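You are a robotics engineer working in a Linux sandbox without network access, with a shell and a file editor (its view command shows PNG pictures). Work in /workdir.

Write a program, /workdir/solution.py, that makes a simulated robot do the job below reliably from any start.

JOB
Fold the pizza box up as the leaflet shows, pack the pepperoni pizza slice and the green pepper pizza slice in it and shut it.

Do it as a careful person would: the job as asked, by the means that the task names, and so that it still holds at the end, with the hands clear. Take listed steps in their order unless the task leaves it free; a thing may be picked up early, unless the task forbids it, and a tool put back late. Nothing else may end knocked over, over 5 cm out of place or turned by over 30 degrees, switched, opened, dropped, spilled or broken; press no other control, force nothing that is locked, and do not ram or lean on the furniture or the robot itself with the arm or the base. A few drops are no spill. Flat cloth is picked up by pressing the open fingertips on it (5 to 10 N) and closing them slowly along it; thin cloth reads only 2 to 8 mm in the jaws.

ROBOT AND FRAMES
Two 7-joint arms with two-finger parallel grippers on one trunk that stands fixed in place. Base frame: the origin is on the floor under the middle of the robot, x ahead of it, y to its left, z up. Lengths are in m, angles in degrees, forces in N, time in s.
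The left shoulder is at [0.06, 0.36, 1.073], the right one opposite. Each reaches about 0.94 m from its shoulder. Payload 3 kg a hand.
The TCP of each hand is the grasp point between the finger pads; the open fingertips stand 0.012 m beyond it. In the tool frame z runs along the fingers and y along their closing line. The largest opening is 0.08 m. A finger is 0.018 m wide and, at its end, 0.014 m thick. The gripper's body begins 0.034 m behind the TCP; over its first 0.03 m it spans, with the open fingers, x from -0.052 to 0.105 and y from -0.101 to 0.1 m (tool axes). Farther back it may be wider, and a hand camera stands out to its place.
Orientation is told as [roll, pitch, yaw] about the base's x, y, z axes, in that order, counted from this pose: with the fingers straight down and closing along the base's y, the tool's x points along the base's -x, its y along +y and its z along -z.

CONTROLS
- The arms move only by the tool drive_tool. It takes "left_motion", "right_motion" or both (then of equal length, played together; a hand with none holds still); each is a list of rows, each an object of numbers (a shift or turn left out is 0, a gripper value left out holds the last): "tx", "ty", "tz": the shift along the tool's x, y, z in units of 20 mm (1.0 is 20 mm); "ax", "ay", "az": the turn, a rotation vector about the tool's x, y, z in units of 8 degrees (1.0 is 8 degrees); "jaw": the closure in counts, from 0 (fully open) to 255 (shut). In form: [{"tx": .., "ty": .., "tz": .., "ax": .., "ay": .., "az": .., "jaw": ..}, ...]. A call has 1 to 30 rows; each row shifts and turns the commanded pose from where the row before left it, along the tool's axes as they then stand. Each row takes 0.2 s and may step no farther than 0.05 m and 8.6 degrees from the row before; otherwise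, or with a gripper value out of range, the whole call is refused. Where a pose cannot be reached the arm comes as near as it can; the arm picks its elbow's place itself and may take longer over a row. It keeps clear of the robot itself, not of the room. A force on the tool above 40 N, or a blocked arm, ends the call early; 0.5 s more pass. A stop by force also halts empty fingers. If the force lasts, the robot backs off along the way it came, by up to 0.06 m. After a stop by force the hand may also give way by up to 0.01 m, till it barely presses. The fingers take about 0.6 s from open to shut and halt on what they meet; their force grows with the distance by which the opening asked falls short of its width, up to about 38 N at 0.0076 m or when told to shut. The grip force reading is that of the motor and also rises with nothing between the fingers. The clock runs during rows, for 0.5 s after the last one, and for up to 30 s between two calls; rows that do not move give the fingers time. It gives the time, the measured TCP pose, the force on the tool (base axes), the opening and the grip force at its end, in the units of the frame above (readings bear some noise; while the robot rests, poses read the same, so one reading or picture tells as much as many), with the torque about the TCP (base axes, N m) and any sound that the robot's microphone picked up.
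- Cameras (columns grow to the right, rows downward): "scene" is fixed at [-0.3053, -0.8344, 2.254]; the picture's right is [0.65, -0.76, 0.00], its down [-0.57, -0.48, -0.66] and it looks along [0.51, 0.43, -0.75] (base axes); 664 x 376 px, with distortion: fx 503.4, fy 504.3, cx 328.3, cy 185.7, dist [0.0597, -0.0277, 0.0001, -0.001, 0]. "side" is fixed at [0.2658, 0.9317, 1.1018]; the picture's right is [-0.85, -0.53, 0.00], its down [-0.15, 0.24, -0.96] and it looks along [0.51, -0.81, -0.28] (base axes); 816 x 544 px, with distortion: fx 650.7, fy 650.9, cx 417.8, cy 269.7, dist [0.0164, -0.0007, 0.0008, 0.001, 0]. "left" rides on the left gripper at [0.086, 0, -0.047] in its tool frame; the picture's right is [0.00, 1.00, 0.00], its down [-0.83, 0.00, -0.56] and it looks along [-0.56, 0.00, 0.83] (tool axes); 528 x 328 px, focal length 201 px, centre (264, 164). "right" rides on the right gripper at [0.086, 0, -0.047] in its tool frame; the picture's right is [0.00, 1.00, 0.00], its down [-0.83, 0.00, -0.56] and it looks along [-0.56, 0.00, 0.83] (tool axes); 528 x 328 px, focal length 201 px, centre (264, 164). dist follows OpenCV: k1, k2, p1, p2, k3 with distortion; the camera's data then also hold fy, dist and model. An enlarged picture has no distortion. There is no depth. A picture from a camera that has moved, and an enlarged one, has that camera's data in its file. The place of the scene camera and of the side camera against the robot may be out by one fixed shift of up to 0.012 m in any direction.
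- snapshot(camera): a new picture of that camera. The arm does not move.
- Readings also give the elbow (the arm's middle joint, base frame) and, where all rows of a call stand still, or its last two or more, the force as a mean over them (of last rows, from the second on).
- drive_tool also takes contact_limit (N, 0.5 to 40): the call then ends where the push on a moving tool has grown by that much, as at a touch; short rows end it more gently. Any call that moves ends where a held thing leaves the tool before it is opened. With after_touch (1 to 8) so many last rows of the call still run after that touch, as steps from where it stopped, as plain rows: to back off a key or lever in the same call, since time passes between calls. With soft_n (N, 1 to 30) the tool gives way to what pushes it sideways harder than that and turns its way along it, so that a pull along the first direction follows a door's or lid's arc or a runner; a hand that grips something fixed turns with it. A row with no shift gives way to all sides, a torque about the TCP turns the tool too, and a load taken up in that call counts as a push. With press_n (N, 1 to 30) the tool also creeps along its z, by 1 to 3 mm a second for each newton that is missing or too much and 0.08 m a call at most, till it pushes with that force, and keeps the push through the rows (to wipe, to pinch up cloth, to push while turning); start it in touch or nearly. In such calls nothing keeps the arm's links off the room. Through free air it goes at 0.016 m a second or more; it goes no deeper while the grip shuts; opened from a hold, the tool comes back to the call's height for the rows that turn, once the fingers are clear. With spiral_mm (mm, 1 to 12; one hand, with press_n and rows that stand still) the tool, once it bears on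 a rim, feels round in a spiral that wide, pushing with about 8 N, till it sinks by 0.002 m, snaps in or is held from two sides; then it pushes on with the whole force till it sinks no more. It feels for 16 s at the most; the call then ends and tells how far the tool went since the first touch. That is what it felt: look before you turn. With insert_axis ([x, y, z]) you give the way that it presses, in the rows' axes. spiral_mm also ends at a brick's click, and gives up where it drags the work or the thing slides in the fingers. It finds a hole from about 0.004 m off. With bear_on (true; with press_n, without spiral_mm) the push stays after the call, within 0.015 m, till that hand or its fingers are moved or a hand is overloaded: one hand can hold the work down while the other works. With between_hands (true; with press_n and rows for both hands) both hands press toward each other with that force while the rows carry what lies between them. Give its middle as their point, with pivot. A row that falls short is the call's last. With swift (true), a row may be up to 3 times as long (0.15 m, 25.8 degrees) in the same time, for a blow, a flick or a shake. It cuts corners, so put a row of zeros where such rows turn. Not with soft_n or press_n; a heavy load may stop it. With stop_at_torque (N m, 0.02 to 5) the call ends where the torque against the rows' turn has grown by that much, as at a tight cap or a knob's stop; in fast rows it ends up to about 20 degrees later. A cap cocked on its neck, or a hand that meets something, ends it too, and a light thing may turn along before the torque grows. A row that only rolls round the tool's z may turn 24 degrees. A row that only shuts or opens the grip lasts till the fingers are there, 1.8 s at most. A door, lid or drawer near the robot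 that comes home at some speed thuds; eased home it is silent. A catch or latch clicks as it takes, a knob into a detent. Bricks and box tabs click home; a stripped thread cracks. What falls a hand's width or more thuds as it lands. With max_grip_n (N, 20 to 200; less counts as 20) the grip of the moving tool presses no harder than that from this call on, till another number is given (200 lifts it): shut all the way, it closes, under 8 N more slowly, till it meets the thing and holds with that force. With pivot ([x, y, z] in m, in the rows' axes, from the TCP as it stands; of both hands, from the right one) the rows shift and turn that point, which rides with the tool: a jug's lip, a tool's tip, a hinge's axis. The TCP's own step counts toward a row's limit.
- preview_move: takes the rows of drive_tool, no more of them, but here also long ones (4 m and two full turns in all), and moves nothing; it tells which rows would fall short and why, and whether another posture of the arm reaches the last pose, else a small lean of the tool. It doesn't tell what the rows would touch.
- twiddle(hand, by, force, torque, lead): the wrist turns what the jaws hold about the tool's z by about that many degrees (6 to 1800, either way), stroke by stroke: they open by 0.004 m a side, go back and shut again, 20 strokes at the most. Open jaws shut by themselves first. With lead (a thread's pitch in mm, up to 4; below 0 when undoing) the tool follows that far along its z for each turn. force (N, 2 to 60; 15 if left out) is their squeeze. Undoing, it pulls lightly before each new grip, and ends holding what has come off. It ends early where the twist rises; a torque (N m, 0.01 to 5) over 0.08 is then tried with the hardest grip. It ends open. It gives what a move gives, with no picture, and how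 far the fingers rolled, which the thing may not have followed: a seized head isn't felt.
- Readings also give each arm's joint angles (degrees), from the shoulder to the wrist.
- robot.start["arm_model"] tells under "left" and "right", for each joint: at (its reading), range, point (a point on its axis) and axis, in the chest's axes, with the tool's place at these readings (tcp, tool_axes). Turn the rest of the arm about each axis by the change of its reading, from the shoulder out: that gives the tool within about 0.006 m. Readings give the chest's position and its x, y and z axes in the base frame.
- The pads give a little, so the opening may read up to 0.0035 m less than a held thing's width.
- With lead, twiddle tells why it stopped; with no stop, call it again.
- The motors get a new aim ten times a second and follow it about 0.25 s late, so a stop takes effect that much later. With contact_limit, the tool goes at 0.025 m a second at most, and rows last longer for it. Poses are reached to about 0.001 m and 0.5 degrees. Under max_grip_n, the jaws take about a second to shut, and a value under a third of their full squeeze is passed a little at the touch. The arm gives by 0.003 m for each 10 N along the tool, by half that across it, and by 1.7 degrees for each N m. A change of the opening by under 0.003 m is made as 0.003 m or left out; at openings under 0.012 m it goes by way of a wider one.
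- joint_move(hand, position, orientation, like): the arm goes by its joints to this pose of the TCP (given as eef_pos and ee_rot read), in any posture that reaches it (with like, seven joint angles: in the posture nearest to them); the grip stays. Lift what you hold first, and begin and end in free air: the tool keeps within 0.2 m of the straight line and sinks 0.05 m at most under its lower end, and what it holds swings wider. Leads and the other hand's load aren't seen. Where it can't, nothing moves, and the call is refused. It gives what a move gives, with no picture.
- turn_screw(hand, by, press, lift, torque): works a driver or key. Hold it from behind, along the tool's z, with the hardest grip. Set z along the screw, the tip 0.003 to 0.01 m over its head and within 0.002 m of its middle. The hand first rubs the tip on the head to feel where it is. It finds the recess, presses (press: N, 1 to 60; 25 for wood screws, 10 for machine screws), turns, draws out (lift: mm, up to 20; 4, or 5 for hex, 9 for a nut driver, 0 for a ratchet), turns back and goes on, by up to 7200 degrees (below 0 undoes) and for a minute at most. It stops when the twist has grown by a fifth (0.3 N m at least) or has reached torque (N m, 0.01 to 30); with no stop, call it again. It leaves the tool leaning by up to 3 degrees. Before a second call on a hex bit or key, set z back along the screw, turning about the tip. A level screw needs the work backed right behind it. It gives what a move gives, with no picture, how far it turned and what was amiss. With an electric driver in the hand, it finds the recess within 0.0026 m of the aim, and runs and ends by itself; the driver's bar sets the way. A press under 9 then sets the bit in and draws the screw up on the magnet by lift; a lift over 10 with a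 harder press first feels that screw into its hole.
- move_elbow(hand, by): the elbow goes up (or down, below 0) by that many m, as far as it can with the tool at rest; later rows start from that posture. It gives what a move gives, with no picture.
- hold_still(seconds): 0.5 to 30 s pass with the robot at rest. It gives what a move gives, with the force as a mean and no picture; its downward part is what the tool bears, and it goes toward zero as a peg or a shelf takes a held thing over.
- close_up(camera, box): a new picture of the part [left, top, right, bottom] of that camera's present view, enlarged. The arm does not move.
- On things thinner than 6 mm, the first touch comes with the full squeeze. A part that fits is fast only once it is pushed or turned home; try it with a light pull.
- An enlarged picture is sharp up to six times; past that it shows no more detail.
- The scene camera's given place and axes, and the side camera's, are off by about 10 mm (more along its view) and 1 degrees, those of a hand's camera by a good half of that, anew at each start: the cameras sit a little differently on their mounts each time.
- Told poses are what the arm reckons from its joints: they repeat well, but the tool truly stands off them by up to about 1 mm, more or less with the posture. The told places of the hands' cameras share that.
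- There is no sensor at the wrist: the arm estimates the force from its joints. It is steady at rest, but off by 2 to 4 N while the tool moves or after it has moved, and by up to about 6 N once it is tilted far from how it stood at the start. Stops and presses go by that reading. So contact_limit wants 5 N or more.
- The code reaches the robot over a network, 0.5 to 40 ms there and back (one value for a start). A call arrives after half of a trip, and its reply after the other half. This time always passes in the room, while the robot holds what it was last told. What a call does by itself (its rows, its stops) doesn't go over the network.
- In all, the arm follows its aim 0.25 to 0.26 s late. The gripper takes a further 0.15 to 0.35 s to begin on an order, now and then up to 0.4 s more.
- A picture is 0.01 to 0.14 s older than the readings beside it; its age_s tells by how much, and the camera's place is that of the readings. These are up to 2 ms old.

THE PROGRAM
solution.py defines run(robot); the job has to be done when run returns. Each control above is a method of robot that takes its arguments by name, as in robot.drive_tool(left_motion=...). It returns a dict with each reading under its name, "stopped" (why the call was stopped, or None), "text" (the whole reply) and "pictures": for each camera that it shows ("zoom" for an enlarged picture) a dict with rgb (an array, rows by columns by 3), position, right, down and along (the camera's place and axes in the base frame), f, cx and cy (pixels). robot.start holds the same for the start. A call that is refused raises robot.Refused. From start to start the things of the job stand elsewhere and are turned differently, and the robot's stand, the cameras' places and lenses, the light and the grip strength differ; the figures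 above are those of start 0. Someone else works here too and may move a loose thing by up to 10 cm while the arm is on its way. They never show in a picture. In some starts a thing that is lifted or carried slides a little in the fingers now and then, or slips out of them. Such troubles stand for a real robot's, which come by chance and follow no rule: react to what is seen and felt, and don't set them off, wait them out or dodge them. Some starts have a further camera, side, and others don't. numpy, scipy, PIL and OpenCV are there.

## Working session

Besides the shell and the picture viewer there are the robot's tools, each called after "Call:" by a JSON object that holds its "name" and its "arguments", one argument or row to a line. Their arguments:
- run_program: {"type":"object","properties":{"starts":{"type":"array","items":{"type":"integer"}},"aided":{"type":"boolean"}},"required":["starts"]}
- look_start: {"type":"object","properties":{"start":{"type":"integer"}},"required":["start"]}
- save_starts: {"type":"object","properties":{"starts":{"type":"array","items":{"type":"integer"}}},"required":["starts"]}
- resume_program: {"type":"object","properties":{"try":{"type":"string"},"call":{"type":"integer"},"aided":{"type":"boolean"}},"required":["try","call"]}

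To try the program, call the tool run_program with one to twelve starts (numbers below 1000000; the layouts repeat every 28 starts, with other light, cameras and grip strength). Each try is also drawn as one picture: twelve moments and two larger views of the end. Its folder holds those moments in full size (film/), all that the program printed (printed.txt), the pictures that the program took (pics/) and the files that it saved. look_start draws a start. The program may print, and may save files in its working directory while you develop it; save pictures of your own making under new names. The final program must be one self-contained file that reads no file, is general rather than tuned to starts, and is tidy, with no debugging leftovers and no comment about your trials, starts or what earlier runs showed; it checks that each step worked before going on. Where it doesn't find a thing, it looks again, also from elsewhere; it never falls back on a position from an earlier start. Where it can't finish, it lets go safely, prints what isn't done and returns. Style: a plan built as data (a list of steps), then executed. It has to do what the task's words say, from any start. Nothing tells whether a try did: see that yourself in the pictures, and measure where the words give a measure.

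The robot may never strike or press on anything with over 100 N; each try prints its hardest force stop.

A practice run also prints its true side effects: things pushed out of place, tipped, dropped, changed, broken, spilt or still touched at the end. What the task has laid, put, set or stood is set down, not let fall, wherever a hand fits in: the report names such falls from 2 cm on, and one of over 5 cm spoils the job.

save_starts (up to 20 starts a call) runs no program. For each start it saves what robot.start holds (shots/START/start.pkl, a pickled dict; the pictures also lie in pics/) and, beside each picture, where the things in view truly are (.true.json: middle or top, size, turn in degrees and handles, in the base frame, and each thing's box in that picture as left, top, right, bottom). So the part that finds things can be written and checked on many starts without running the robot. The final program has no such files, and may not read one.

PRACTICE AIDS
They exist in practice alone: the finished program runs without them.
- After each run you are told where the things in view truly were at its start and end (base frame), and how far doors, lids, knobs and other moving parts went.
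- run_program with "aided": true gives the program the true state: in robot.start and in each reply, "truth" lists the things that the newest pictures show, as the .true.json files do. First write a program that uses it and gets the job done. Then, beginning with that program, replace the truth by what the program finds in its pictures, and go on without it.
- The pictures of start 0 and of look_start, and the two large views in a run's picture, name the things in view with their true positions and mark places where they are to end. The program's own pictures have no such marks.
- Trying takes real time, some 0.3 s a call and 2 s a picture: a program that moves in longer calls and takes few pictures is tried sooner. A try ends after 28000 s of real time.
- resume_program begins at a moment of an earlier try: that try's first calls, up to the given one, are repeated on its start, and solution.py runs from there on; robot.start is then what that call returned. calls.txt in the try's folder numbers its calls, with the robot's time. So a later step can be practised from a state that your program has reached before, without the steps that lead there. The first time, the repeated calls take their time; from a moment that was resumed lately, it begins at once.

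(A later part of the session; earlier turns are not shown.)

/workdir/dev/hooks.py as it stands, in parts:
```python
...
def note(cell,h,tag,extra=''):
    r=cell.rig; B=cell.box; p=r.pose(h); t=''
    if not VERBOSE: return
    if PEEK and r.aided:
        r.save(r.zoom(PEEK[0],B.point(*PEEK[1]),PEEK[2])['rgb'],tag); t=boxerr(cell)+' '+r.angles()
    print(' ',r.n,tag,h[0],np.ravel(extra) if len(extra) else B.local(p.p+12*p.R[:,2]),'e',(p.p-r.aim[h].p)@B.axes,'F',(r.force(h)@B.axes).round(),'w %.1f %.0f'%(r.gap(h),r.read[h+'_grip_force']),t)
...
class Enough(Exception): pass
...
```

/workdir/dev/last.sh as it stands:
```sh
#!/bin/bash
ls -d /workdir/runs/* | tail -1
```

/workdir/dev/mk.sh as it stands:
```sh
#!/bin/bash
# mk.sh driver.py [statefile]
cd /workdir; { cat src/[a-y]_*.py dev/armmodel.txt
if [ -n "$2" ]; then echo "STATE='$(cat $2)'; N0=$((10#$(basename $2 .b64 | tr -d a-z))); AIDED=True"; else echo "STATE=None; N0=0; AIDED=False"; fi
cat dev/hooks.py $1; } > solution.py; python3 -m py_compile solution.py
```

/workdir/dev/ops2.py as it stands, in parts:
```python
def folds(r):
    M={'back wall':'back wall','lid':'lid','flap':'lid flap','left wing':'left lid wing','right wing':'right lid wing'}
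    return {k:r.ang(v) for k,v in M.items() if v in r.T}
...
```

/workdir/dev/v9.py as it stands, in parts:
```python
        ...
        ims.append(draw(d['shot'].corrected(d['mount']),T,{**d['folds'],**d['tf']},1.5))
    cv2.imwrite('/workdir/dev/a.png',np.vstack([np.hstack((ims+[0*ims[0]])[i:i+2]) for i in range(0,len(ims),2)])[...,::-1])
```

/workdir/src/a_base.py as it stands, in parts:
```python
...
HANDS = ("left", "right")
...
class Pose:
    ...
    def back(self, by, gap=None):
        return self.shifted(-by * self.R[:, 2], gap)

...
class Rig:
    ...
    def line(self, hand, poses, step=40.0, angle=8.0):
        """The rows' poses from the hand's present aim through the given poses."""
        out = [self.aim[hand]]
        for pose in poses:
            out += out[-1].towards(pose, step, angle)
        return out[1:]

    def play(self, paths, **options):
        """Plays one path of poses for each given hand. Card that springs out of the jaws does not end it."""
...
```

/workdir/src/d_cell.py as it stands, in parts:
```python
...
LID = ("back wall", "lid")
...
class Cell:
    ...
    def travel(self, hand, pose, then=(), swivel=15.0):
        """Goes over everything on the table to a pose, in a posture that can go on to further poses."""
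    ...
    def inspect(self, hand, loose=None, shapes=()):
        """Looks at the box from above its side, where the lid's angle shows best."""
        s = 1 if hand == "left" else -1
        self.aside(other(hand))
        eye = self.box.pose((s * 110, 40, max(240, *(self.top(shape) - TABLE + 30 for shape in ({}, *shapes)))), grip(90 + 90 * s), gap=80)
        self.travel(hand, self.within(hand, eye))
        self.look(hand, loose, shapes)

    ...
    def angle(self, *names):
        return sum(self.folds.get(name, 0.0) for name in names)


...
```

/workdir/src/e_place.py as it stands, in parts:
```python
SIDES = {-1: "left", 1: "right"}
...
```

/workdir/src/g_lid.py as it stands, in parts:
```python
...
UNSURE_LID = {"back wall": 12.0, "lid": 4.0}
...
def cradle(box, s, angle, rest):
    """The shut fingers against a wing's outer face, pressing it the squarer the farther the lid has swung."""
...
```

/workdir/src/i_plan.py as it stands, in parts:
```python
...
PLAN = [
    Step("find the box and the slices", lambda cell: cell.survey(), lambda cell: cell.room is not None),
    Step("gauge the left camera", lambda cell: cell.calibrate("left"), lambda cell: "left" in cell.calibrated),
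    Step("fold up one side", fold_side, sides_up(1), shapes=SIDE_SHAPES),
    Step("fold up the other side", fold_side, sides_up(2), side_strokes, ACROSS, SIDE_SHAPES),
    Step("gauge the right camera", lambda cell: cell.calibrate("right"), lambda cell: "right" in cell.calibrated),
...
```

View /workdir/runs/075_start1/film.png

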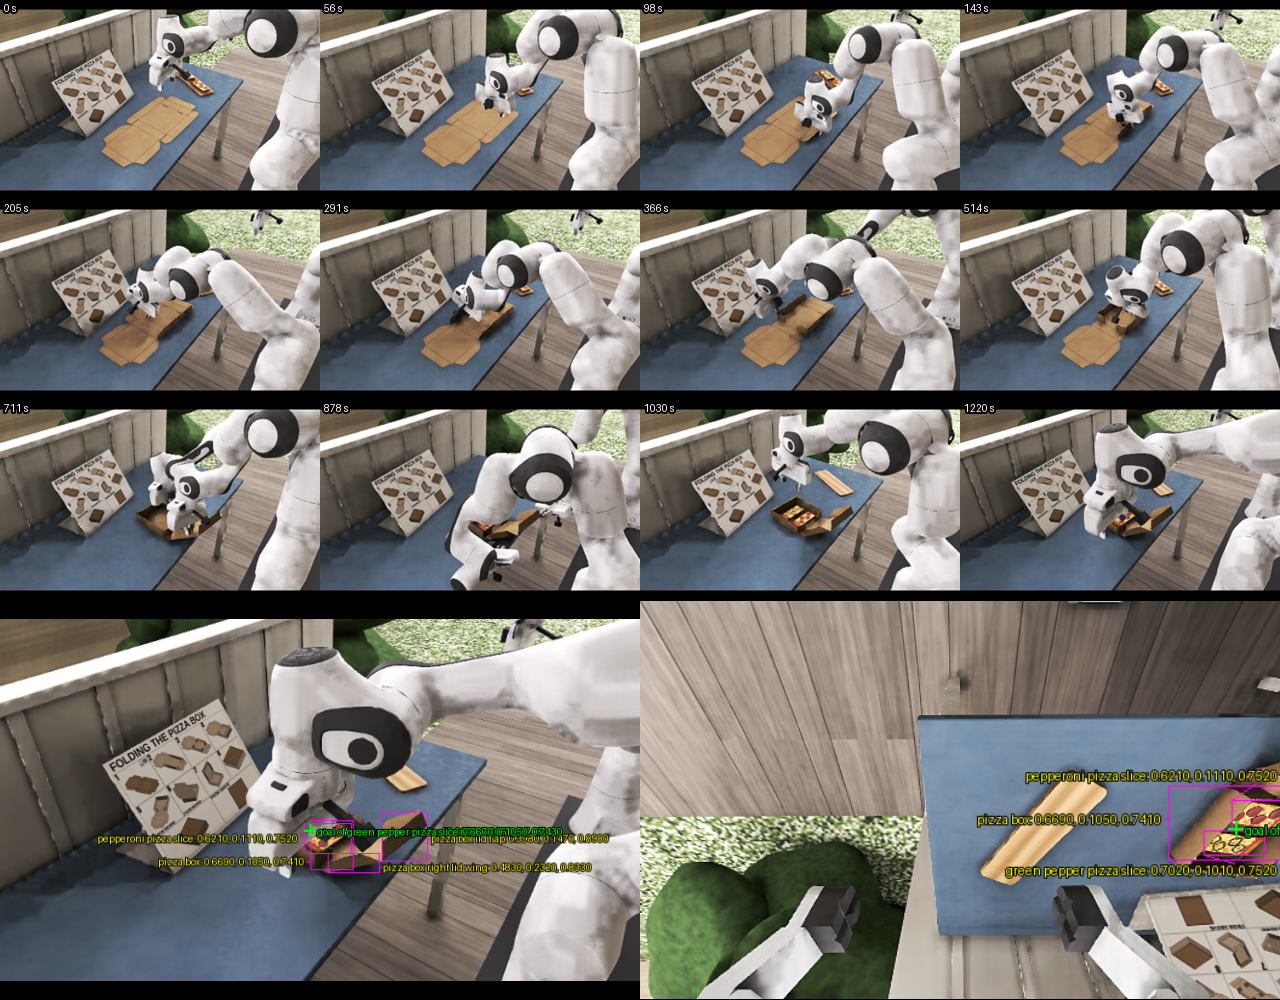

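```bash
cd /workdir; grep -n -A14 "raise the back" runs/070_start1/log.txt | cut -c1-200 | head -30; for s in 3 16; do grep -A9 "raise the back" runs/071_start$s/log.txt | cut -c1-200; done; cut -c1-200 runs/069_start1/log.txt | head -40
```

```text
37:STATE 243 raise the back wall and the lid
38-SLIDE [638.5  93.5  -2.6] -> [632.3 112.4   5. ] [626.2 131.2  12.5] [620. 150.  20.] left -1 -90
39-LOOK 248 l [642.  92.  -3.] moved 4.4 err [ 0.8 -0.6  0. ] [183   0]  | 
40-LOOK 259 l [622. 150.  20.] moved 2.4 err [ 1.2 -1.1 -0.1] [184   0]  | 
41-LOOK 264 r [618. 151.  20.] moved 5.0 err [-1.8  2.   0.2] [167   0]  | 
42-MERIT [np.int64(154), np.int64(154)]
43-LOOK 279 r [618. 151.  21.] moved 1.2 err [-1.7  2.2  0.5] [156   1] bwall=30 lid=9 | lid=14
44-STATE 279 bend the lid's flap
45-LOOK 283 r [618. 151.  21.] moved 0.2 err [-1.6  2.4  0.5] [153   1] bwall=29 lid=10 | lid=14
46-MERIT [np.int64(159), np.int64(159)]
47-LOOK 302 r [618. 152.  21.] moved 0.4 err [-1.1  1.8  0.4] [159   0] bwall=28 flap=66 lid=11 | bwall=27 flap=66
48-STATE 302 bend the lid's right wing
49-SLIDE [617.7 151.7  20.6] -> [621.8 137.8  40.4] [625.9 123.9  60.2] [630. 110.  80.] left -1 -90
50-LOOK 308 l [620. 149.  20.] moved 3.9 err [-0.5 -1.8  0.2] [129   0] bwall=28 flap=66 lid=11 | bwall=27 lid=12
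51-LOOK 319 l [630. 110.  80.] moved 0.5 err [-0.8 -1.1  0.1] [131   0] bwall=28 flap=66 lid=11 | bwall=26 lid=12
STATE 283 raise the back wall and the lid
SLIDE [651.3 109.   -4.9] -> [660.9 122.6   2.5] [670.4 136.3  10. ] [680.  150.   17.5] left -1 -90
LOOK 288 l [651. 110.  -5.] moved 1.6 err [-0.5  0.6 -0.4] [159   0]  | 
LOOK 299 l [680. 149.  17.] moved 2.5 err [-0.6  0.7 -0.1] [173   0]  | 
LOOK 304 r [680. 149.  17.] moved 1.0 err [-0.   0.9  0. ] [152   0]  | 
MERIT [119 100]
LOOK 319 r [681. 148.  17.] moved 1.7 err [-0.3  0.   0. ] [119   0] bwall=35 lid=4 | lid=4
STATE 319 bend the lid's flap
LOOK 323 r [681. 149.  17.] moved 1.0 err [-0.1  0.8 -0.1] [136   0] bwall=35 lid=3 | lid=4
MERIT [129 129]
STATE 307 raise the back wall and the lid
SLIDE [551.5 289.6  -4.6] -> [574.4 249.8   2.8] [597.2 209.9  10.1] [620.  170.   17.5] left -1 -90
LOOK 312 l [548. 291.  -5.] moved 3.8 err [-2.2  0.4  0.1] [130   0]  | 
LOOK 323 l [617. 170.  17.] moved 4.8 err [-3.1  2.5 -0.5] [145   1]  | 
LOOK 329 r [620. 169.  17.] moved 4.7 err [0.1 0.9 0.1] [184   0]  | 
MERIT [130 130]
LOOK 344 r [620. 169.  18.] moved 0.7 err [0.2 0.4 0.2] [130   0] bwall=35 lid=4 | lid=5
STATE 344 bend the lid's flap
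LOOK 348 r [620. 169.  18.] moved 0.4 err [-0.   0.7  0.2] [108   0] bwall=35 lid=4 | lid=5
MERIT [130 130]
LOOK 364 r [637.  89.  -3.] moved 1.1 err [-1.8  1.6  0.5] [203   0]  | 
LOOK 371 r [619. 150.  20.] moved 1.3 err [-1.7  2.   0.4] [173   0]  | 
LOOK 374 r [619. 150.  20.] moved 0.2 err [-1.5  2.   0.4] [171   0]  | 
  386 up l [  0.2  86.5 253.5] e [ 0.3 -0.   1. ] F [-2.  1. -0.] w 49.9 0 err [-1.   2.6  0.1] bwall=80 lid=18 flap=2
LOOK 391 r [618. 150.  20.] moved 1.6 err [-2.2  1.8  0.2] [149   6] bwall=34 lid=5 | lid=6
STATE 391 lid
LOOK 395 r [618. 150.  20.] moved 0.3 err [-2.   2.1  0.3] [143   4] bwall=34 lid=5 | lid=6
  404 pinch l [  4.6 295.6 158.1] e [-0.4  0.7  0.7] F [-2.  0. -1.] w 2.7 21 err [-1.1  1.4 -0.1] bwall=33 lid=6
  407 over l [  5.2 258.6 153.1] e [ 0.2 -0.9 -0.8] F [-2. -6. -1.] w 2.7 21 err [-1.2  0.7  0. ] bwall=32 lid=7 flap=112
LOOK 417 r [618. 151.  21.] moved 1.9 err [-1.   2.1  0.4] [157   6] bwall=34 flap=66 lid=5 | bwall=32 flap=66
STATE 417 flap
LOOK 421 r [617. 151.  21.] moved 1.0 err [-1.9  2.3  0.5] [152   6] bwall=34 flap=66 lid=5 | bwall=32 flap=66
LOOK 428 r [644. 121.  80.] moved 1.6 err [1.2 2.9 0.4] [145   6] bwall=34 flap=66 lid=6 | bwall=32 lid=6
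LOOK 432 r [644. 121.  80.] moved 0.2 err [1.  2.8 0.4] [125   6] bwall=34 flap=66 lid=5 | bwall=32 lid=6
  440 pinch l [102.2 244.1 114. ] e [ 0.2  0.3 -0. ] F [-1.  2. -0.] w 2.7 22 err [0.5 2.7 0.2] bwall=33 lid=6 flap=66
  443 over l [ 85.1 233.9 125.3] e [ 0.7 -0.6 -0.3] F [-0. -0.  0.] w 2.7 21 err [0.8 2.7 0.2] bwall=31 lid=8 flap=66 Rwing=99
LOOK 453 r [643. 120.  81.] moved 2.1 err [0.3 3.4 0.4] [142   5] bwall=30 flap=66 lid=5 Rwing=61 | bwall=31 lid=6
STATE 453 rw
LOOK 459 l [649. 118.  80.] moved 7.1 err [-0.2 -2.6 -0.2] [142   1] bwall=31 flap=66 lid=5 Rwing=62 | bwall=31 lid=6 Rwing=58
  467 pinch r [-102.3  250.2  106.2] e [-0.3  0.8 -0.1] F [ 1. -0.  1.] w 2.7 21 err [ 0.4 -2.7 -0. ] bwall=32 lid=4 flap=66
  470 over r [-85.5 240.  118.7] e [-1.1 -0.9  0.4] F [1. 3. 0.] w 2.7 21 err [-0.2 -2.2 -0.3] bwall=32 Lwing=99 lid=5 flap=66
LOOK 480 l [648. 118.  80.] moved 1.6 err [ 0.1 -1.1  0. ] [142   0] bwall=34 flap=66 Lwing=56 lid=4 Rwing=63 | bwall=32 lid=4 Rwing=57
STATE 480 lw
LOOK 486 r [644. 121.  81.] moved 5.2 err [2.1 2.7 0.5] [127   0] bwall=31 flap=66 Lwing=57 lid=5 Rwing=63 | bwall=32 Lwing=57 lid=4
SLICE green pepper [ 758.7 -366.   766. ] -120.00000000000001 0.7224255800247192 err [-0.7 -0.8  5.  -0. ]
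  497 64 r [-461.7 -190.8   15. ] e [-0.1  0.5  0.1] F [ 1.  1. -1.] w 63.6 0 err [2.3 3.2 0.8] lid=4 flap=66 Rwing=57
  499 60 r [-461.6 -190.7   15. ] e [-0.   0.5  0.1] F [ 1.  1. -1.] w 59.7 0 err [2.3 3.2 0.8] lid=4 flap=66 Rwing=57
  501 56.5 r [-461.6 -190.7   15. ] e [-0.   0.5  0.1] F [ 1.  1. -1.] w 56.6 0 err [2.3 3.2 0.8] lid=4 flap=66 Rwing=57
  503 53 r [-461.6 -190.7   15. ] e [-0.   0.5  0.1] F [ 1.  1. -1.] w 53.8 3 err [2.3 3.2 0.8] lid=4 flap=66 Rwing=57
  505 lifted r [-462.3 -191.5   40.9] e [-0.2 -0.   0.4] F [ 2.  1. -4.] w 53.8 3 err [2.3 3.2 0.8] lid=4 flap=66 Rwing=57
  508 over r [-0.2  9.3 75.9] e [-0.2 -0.7  0.7] F [ 1.  1. -1.] w 53.8 3 err [2.1 2.7 0.5] bwall=32 lid=4 Rwing=57
  511 down r [-0.4 46.8  6.9] e [-0.4 -0.2 -0.3] F [ 2.  1. -2.] w 53.8 3 err [2.1 2.7 0.5] bwall=32 lid=4 Rwing=57
SLICE green pepper [ 1.5 47.9 17. ] -9.000000000000034 0.7821240425109863 err [-2.   1.8  5.  -0. ]
LOOK 518 r [644. 120.  81.] moved 0.9 err [1.3 2.4 0.4] [121   1] bwall=31 flap=66 Lwing=57 lid=6 Rwing=62 | bwall=32 lid=4 Rwing=57
SLICE pepperoni [ 617.5 -290.8  766. ] -114.00000000000001 0.7696350812911987 err [-0.9 -1.   5.   1. ]
  529 64 r [-409.3  -39.7   15.3] e [0.2 0.1 0.5] F [ 1. -0. -0.] w 64.0 0 err [1.4 2.5 0.5] bwall=32 Lwing=57 lid=4 flap=66 Rwing=57
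  531 60 r [-409.4  -39.7   15.3] e [0.1 0.  0.5] F [ 1. -0.  0.] w 60.1 0 err [1.4 2.5 0.5] bwall=32 Lwing=57 lid=4 flap=66 Rwing=57
  533 56.5 r [-409.3  -39.7   15.3] e [0.2 0.1 0.5] F [ 1. -0. -0.] w 56.9 0 err [1.4 2.5 0.5] bwall=32 Lwing=57 lid=4 flap=66 Rwing=57
  535 53 r [-409.3  -39.7   15.3] e [0.2 0.1 0.5] F [ 1. -0. -0.] w 53.4 1 err [1.4 2.5 0.5] bwall=32 Lwing=57 lid=4 flap=66 Rwing=57
  537 lifted r [-410.1  -40.4   40.8] e [-0.3 -0.3  0.3] F [ 1. -0. -3.] w 53.8 1 err [1.4 2.5 0.5] bwall=32 Lwing=57 lid=4 flap=66 Rwing=57
```

```bash
cd /workdir; cut -c1-200 runs/069_start1/log.txt | sed -n '44,90p'; cat > dev/e37.py <<'E'
VERBOSE=1; PEEK=('scene',(0,90,70),190)
_tuck=tuck_wings
def tuck_wings(cell, end=152.0):
    rig, signs = cell.rig, {"left": 1, "right": -1}
    cell.inspect("left", UNSURE_LID)
    start = cell.angle(*LID) - 8
    def at(hand, angle):
        return cradle(cell.box, signs[hand], angle, cell.folds[SIDES[signs[hand]] + " wing"])
    for hand in HANDS:
        cell.travel(hand, at(hand, start).back(40), [at(hand, 90), at(hand, end)], 30)
    rig.play({hand: rig.line(hand, [at(hand, start)], 12) for hand in HANDS})
    for stop in (50,65,80,90,100,112,122,130,140):
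        if stop > start:
            rig.play({hand: [at(hand, angle) for angle in np.arange(stop, start, -2.5)[::-1]] for hand in HANDS})
            start = stop
            note(cell,'left',stop)
    raise Enough()
PLAN[-2]=PLAN[-2]._replace(action=tuck_wings)
E
dev/mk.sh dev/e37.py runs/075_start1/state417.b64
```

```text
STATE 546 packed
LOOK 550 l [647. 118.  80.] moved 3.5 err [-0.3  0.   0.1] [177  25] bwall=33 flap=66 Lwing=57 lid=3 Rwing=60 | bwall=32 Lwing=57 lid=4 flap=66 Rwing=57
  557 80 l [105.5 123.5 171.1] e [ 0.5 -0.4 -0.4] F [-1.  2.  0.] w 0.0 16 err [ 0.6  0.3 -0.4] bwall=68 Lwing=58 lid=12 flap=66 Rwing=58
  558 80 r [-106.6  124.3  170.9] e [-0.5 -0.3 -0.4] F [ 3. -0. -0.] w 0.0 16 err [ 0.6  0.3 -0.4] bwall=68 Lwing=58 lid=12 flap=66 Rwing=58
  560 112 l [ 92.5  36.3 159.7] e [ 2.  -0.5  0.2] F [3. 1. 0.] w 0.0 16 err [-0.4  4.  -0.6] bwall=86 Lwing=89 lid=25 flap=66 Rwing=89
  561 112 r [-92.1  36.2 159.7] e [-1.7 -0.7  0.1] F [-0. -2.  1.] w 0.0 16 err [-0.4  4.  -0.6] bwall=86 Lwing=89 lid=25 flap=66 Rwing=89
  563 130 l [ 92.7   4.7 134.6] e [ 2.3  0.3 -0.7] F [ 2. -0. -1.] w 0.0 16 err [-0.4  3.7 -0.5] Lwing=87 lid=42 flap=66 Rwing=89
  564 130 r [-92.7   4.3 134.5] e [-2.3 -0.  -0.8] F [ 2. -1.  2.] w 0.0 16 err [-0.4  3.7 -0.5] Lwing=87 lid=42 flap=66 Rwing=89
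  566 140 l [ 92.8  -8.4 117.7] e [ 2.4  0.7 -0.2] F [ 1.  2. -1.] w 0.0 16 err [ 0.3  1.8 -0.6] Lwing=87 lid=50 flap=66 Rwing=90
  567 140 r [-92.9  -9.2 117.7] e [-2.5 -0.1 -0.2] F [-0. -2.  2.] w 0.0 16 err [ 0.3  1.8 -0.6] Lwing=87 lid=50 flap=66 Rwing=90
  569 146 l [ 92.7 -15.6 106.2] e [ 2.3  0.1 -0.3] F [1. 1. 2.] w 0.0 16 err [ 0.   1.1 -0.5] Lwing=87 lid=55 flap=66 Rwing=89
  570 146 r [-92.7 -15.8 106.3] e [-2.2 -0.2 -0.2] F [-0. -2.  2.] w 0.0 16 err [ 0.   1.1 -0.5] Lwing=87 lid=55 flap=66 Rwing=89
  572 152.0 l [ 92.3 -20.7  94.4] e [ 1.9  0.3 -0.2] F [1. 1. 0.] w 0.0 16 err [ 0.7  0.9 -0.6] Lwing=88 lid=61 flap=66 Rwing=89
  573 152.0 r [-93.1 -21.3  94.4] e [-2.7 -0.3 -0.1] F [ 2. -1.  2.] w 0.0 17 err [ 0.7  0.9 -0.6] Lwing=88 lid=61 flap=66 Rwing=89
LOOK 581 l [648. 118.  81.] moved 2.2 err [ 0.5 -0.2 -0.1] [230   0] bwall=92 flap=66 Lwing=87 lid=60 Rwing=87 | bwall=90 Lwing=87 lid=61 flap=66 Rwing=87
STATE 581 tucked
LOOK 583 l [647. 118.  81.] moved 0.4 err [ 0.5  0.2 -0.1] [237   0] bwall=93 flap=66 Lwing=87 lid=59 Rwing=86 | bwall=90 Lwing=87 lid=61 flap=66 Rwing=87
  592 (66, 80, 21, 20) l [ -0.1 -60.  107.1] e [-0.1  0.4  0.9] F [-0. -0.  3.] w 80.0 0 err [0.7 1.3 0.3] bwall=90 Lwing=87 lid=64 flap=66 Rwing=87
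  594 (68, 50, -6.5, 20) l [  0.2 -49.  102.2] e [ 0.2 -0.9  1.7] F [-0. -5.  3.] w 51.1 3 err [0.9 0.4 0.3] bwall=90 Lwing=87 lid=68 flap=107 Rwing=87
  596 (76, 50, -6.5, 20) l [  0.6 -54.5  82.5] e [ 0.6 -0.8  2.6] F [-0. -4.  4.] w 51.1 2 err [ 0.6 -0.  -0. ] bwall=89 Lwing=87 lid=76 flap=106 Rwing=87
  598 (82, 50, -6.5, 20) l [  0.6 -56.9  65.8] e [ 0.6 -0.9  1.7] F [-1. -5.  4.] w 50.7 2 err [ 0.6 -0.  -0. ] bwall=88 Lwing=87 lid=82 flap=106 Rwing=87
  600 (83, 60, 4, 12) l [ -0.  -60.   64.8] e [-0.1  0.6  0.6] F [-1.  1.  1.] w 60.5 0 err [1.  1.7 0. ] bwall=89 Lwing=87 lid=83 flap=93 Rwing=87
  602 (88, 60, 0, 0) l [ -0.1 -55.6  57.5] e [-0.1  0.8  1. ] F [-0. -0.  1.] w 60.5 0 err [1.3 1.8 0. ] bwall=88 Lwing=88 lid=89 flap=90 Rwing=88
LOOK 612 l [649. 118.  81.] moved 1.6 err [1.1 1.6 0.1] [281   0] bwall=91 flap=90 Lwing=87 lid=87 Rwing=86 | bwall=88 Lwing=88 lid=89 flap=90 Rwing=88
```

Call:
{"name": "resume_program", "arguments": {
  "try": "075_start1",
  "call": 417,
  "aided": true
}}

```text
start 1: the program ran to its end; ended at 894 s after 28 calls; force stops 0; side effects: pizza box right dust is still touched; pizza box left dust is still touched; picture: runs/076_start1/film.png
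truly, at the start (base frame, m): pizza box middle [0.642, 0.087, 0.741], turned -3.0 degrees; pepperoni pizza slice middle [0.618, -0.292, 0.761], turned -115.0 degrees; pizza box inside top [0.642, 0.088, 0.743], turned -3.0 degrees; green pepper pizza slice middle [0.759, -0.367, 0.761], turned -120.0 degrees; pizza box left back ear middle [0.532, 0.212, 0.741], turned to 0.0 degrees (shut 90.0, open 0.0); pizza box back wall middle [0.648, 0.207, 0.741], turned to -0.0 degrees (shut 90.0, open 0.0); pizza box left side middle [0.526, 0.092, 0.741], turned to 0.0 degrees (shut 90.0, open 0.0); pizza box left lid wing middle [0.548, 0.331, 0.741], turned to 0.0 degrees (shut 90.0, open 0.0); pizza box lid middle [0.653, 0.323, 0.741], turned to 0.0 degrees (shut 90.0, open 0.0); pizza box right back ear middle [0.763, 0.201, 0.741], turned to 0.0 degrees (shut 90.0, open 0.0); pizza box right side middle [0.757, 0.081, 0.741], turned to 0.0 degrees (shut 90.0, open 0.0); pizza box left front ear middle [0.521, -0.03, 0.741], turned to -0.0 degrees (shut 90.0, open 0.0); serving board middle [0.688, -0.329, 0.746], turned -118.0 degrees; pizza box front wall middle [0.636, -0.034, 0.741], turned to -0.0 degrees (shut 90.0, open 0.0); pizza box wall top middle [0.635, -0.061, 0.741], turned to -0.0 degrees (shut 90.0, open 0.0); pizza box right lid wing middle [0.759, 0.321, 0.741], turned to 0.0 degrees (shut 90.0, open 0.0)
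truly, at the end (base frame, m): pizza box middle [0.65, 0.107, 0.741], turned 81.0 degrees; pepperoni pizza slice middle [0.604, 0.113, 0.752], turned -9.0 degrees; pizza box inside top [0.649, 0.107, 0.743], turned 81.0 degrees; green pepper pizza slice middle [0.684, 0.102, 0.752], turned -9.0 degrees; pizza box left lid wing middle [0.607, 0.026, 0.844], turned to 91.2 degrees (shut 90.0, open 0.0); pizza box right lid wing middle [0.634, 0.197, 0.844], turned to 92.1 degrees (shut 90.0, open 0.0); pizza box left side middle [0.636, 0.017, 0.766], turned to 91.6 degrees (shut 90.0, open 0.0); pizza box right side middle [0.665, 0.197, 0.766], turned to 91.0 degrees (shut 90.0, open 0.0); pizza box lid middle [0.605, 0.114, 0.854], turned to 58.3 degrees (shut 90.0, open 0.0); pizza box lid flap middle [0.686, 0.101, 0.914], turned to 65.6 degrees (shut 90.0, open 0.0); pizza box left back ear middle [0.556, 0.056, 0.765], turned to 108.5 degrees (shut 90.0, open 0.0); pizza box right back ear middle [0.569, 0.185, 0.765], turned to 91.4 degrees (shut 90.0, open 0.0); pizza box wall top middle [0.743, 0.092, 0.79], turned to 79.6 degrees (shut 90.0, open 0.0); pizza box inner wall middle [0.739, 0.093, 0.767], turned to 99.4 degrees (shut 90.0, open 0.0); pizza box front wall middle [0.746, 0.092, 0.766], turned to 89.5 degrees (shut 90.0, open 0.0); pizza box back wall middle [0.549, 0.123, 0.765], turned to 75.2 degrees (shut 90.0, open 0.0)
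truly, parts that move: pizza box left back ear turns from 90 (shut) to 0 (open) degrees: 0 at the start, 0 to 108.5 on the way, 108.5 at the end; pizza box back wall turns from 90 (shut) to 0 (open) degrees: -0 at the start, -0 to 75.2 on the way, 75.2 at the end; pizza box left side turns from 90 (shut) to 0 (open) degrees: 0 at the start, 0 to 91.6 on the way, 91.6 at the end; pizza box left lid wing turns from 90 (shut) to 0 (open) degrees: 0 at the start, 0 to 91.2 on the way, 91.2 at the end; pizza box lid turns from 90 (shut) to 0 (open) degrees: 0 at the start, 0 to 58.3 on the way, 58.3 at the end; pizza box right back ear turns from 90 (shut) to 0 (open) degrees: 0 at the start, 0 to 93 on the way, 91.4 at the end; pizza box right side turns from 90 (shut) to 0 (open) degrees: 0 at the start, 0 to 91 on the way, 91 at the end; pizza box left front ear turns from 90 (shut) to 0 (open) degrees: -0 at the start, -0 to 89.6 on the way, 89.6 at the end
```

```bash
cd /workdir; d=$(ls -d runs/* | tail -1); echo $d; cut -c1-190 $d/log.txt; cat > dev/vs.py <<'E'
import sys,glob,cv2,numpy as np
d=sorted(glob.glob('/workdir/runs/*'))[-1] if len(sys.argv)<2 or sys.argv[1]=='-' else '/workdir/runs/'+sys.argv[1]
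fs=sorted(glob.glob(d+'/v*.png')); 
if len(sys.argv)>2: fs=[fs[int(i)] for i in sys.argv[2:]]
ims=[]
for f in fs:
    im=cv2.imread(f); im=cv2.resize(im,(500,int(500*im.shape[0]/im.shape[1]))); im=cv2.resize(im,(500,300)); cv2.putText(im,f.split('/')[-1][:-4],(3,14),0,0.5,(0,255,255),1); ims.append(im)
cv2.imwrite('/workdir/dev/a.png',np.vstack([np.hstack((ims+[0*ims[0]]*2)[i:i+3]) for i in range(0,len(ims),3)]))
E
python3 dev/vs.py
```

```text
runs/076_start1
STATE 417 swing the lid over with its wings inside
LOOK 421 l [635. 109.  81.] moved 2.8 err [-1.3 -5.8  0.3] [181  18] bwall=30 flap=66 Lwing=58 lid=5 Rwing=59 | bwall=28 Lwing=58 lid=13 flap=66 Rwing=57
  429 50 l [105.7 203.1 137.4] e [ 0.3 -0.1  0. ] F [-1.  2. -2.] w 0.0 16 err [-0.7 -6.1  0. ] bwall=37 Lwing=58 lid=18 flap=66 Rwing=57
  431 65 l [106.1 166.5 158.6] e [ 0.7  0.6 -0.9] F [-1.  2. -0.] w 0.0 16 err [-0.6 -7.1  0. ] bwall=48 Lwing=58 lid=22 flap=66 Rwing=58
  433 80 l [106.  124.4 170.2] e [ 0.6  0.3 -1.1] F [-2.  2. -3.] w 0.0 17 err [-0.3 -6.  -0.1] bwall=60 Lwing=58 lid=26 flap=66 Rwing=59
  435 90 l [101.6  93.4 172.6] e [ 1.5  0.3 -0.8] F [ 1.  2. -0.] w 0.0 16 err [-0.1 10.5 -0.4] bwall=64 Lwing=69 lid=26 flap=66 Rwing=69
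  437 100 l [ 97.4  64.3 169.4] e [ 1.7 -0.2 -0.3] F [0. 2. 0.] w 0.0 17 err [-0.4 14.5 -0.3] bwall=68 Lwing=77 lid=32 flap=66 Rwing=79
  439 112 l [ 92.7  37.2 159.8] e [2.3 0.3 0.3] F [2. 2. 0.] w 0.0 16 err [-0.6 15.3 -0.5] bwall=70 Lwing=87 lid=42 flap=66 Rwing=89
  441 122 l [ 92.7  17.3 147. ] e [ 2.3 -0.  -0.3] F [2. 2. 2.] w 0.0 16 err [-0.5 15.2 -0.1] bwall=70 Lwing=88 lid=51 flap=66 Rwing=90
  443 130 l [ 92.8   3.9 135.4] e [ 2.3 -0.4  0.1] F [2. 0. 0.] w 0.0 16 err [-0.3 14.8 -0.5] bwall=72 Lwing=87 lid=58 flap=66 Rwing=90
  445 140 l [ 91.5  -9.  118.7] e [1.1 0.1 0.7] F [-0.  0.  2.] w 0.0 17 err [-0.2 15.7 -0.4] Lwing=91 lid=58 flap=66 Rwing=92
ENOUGH
```

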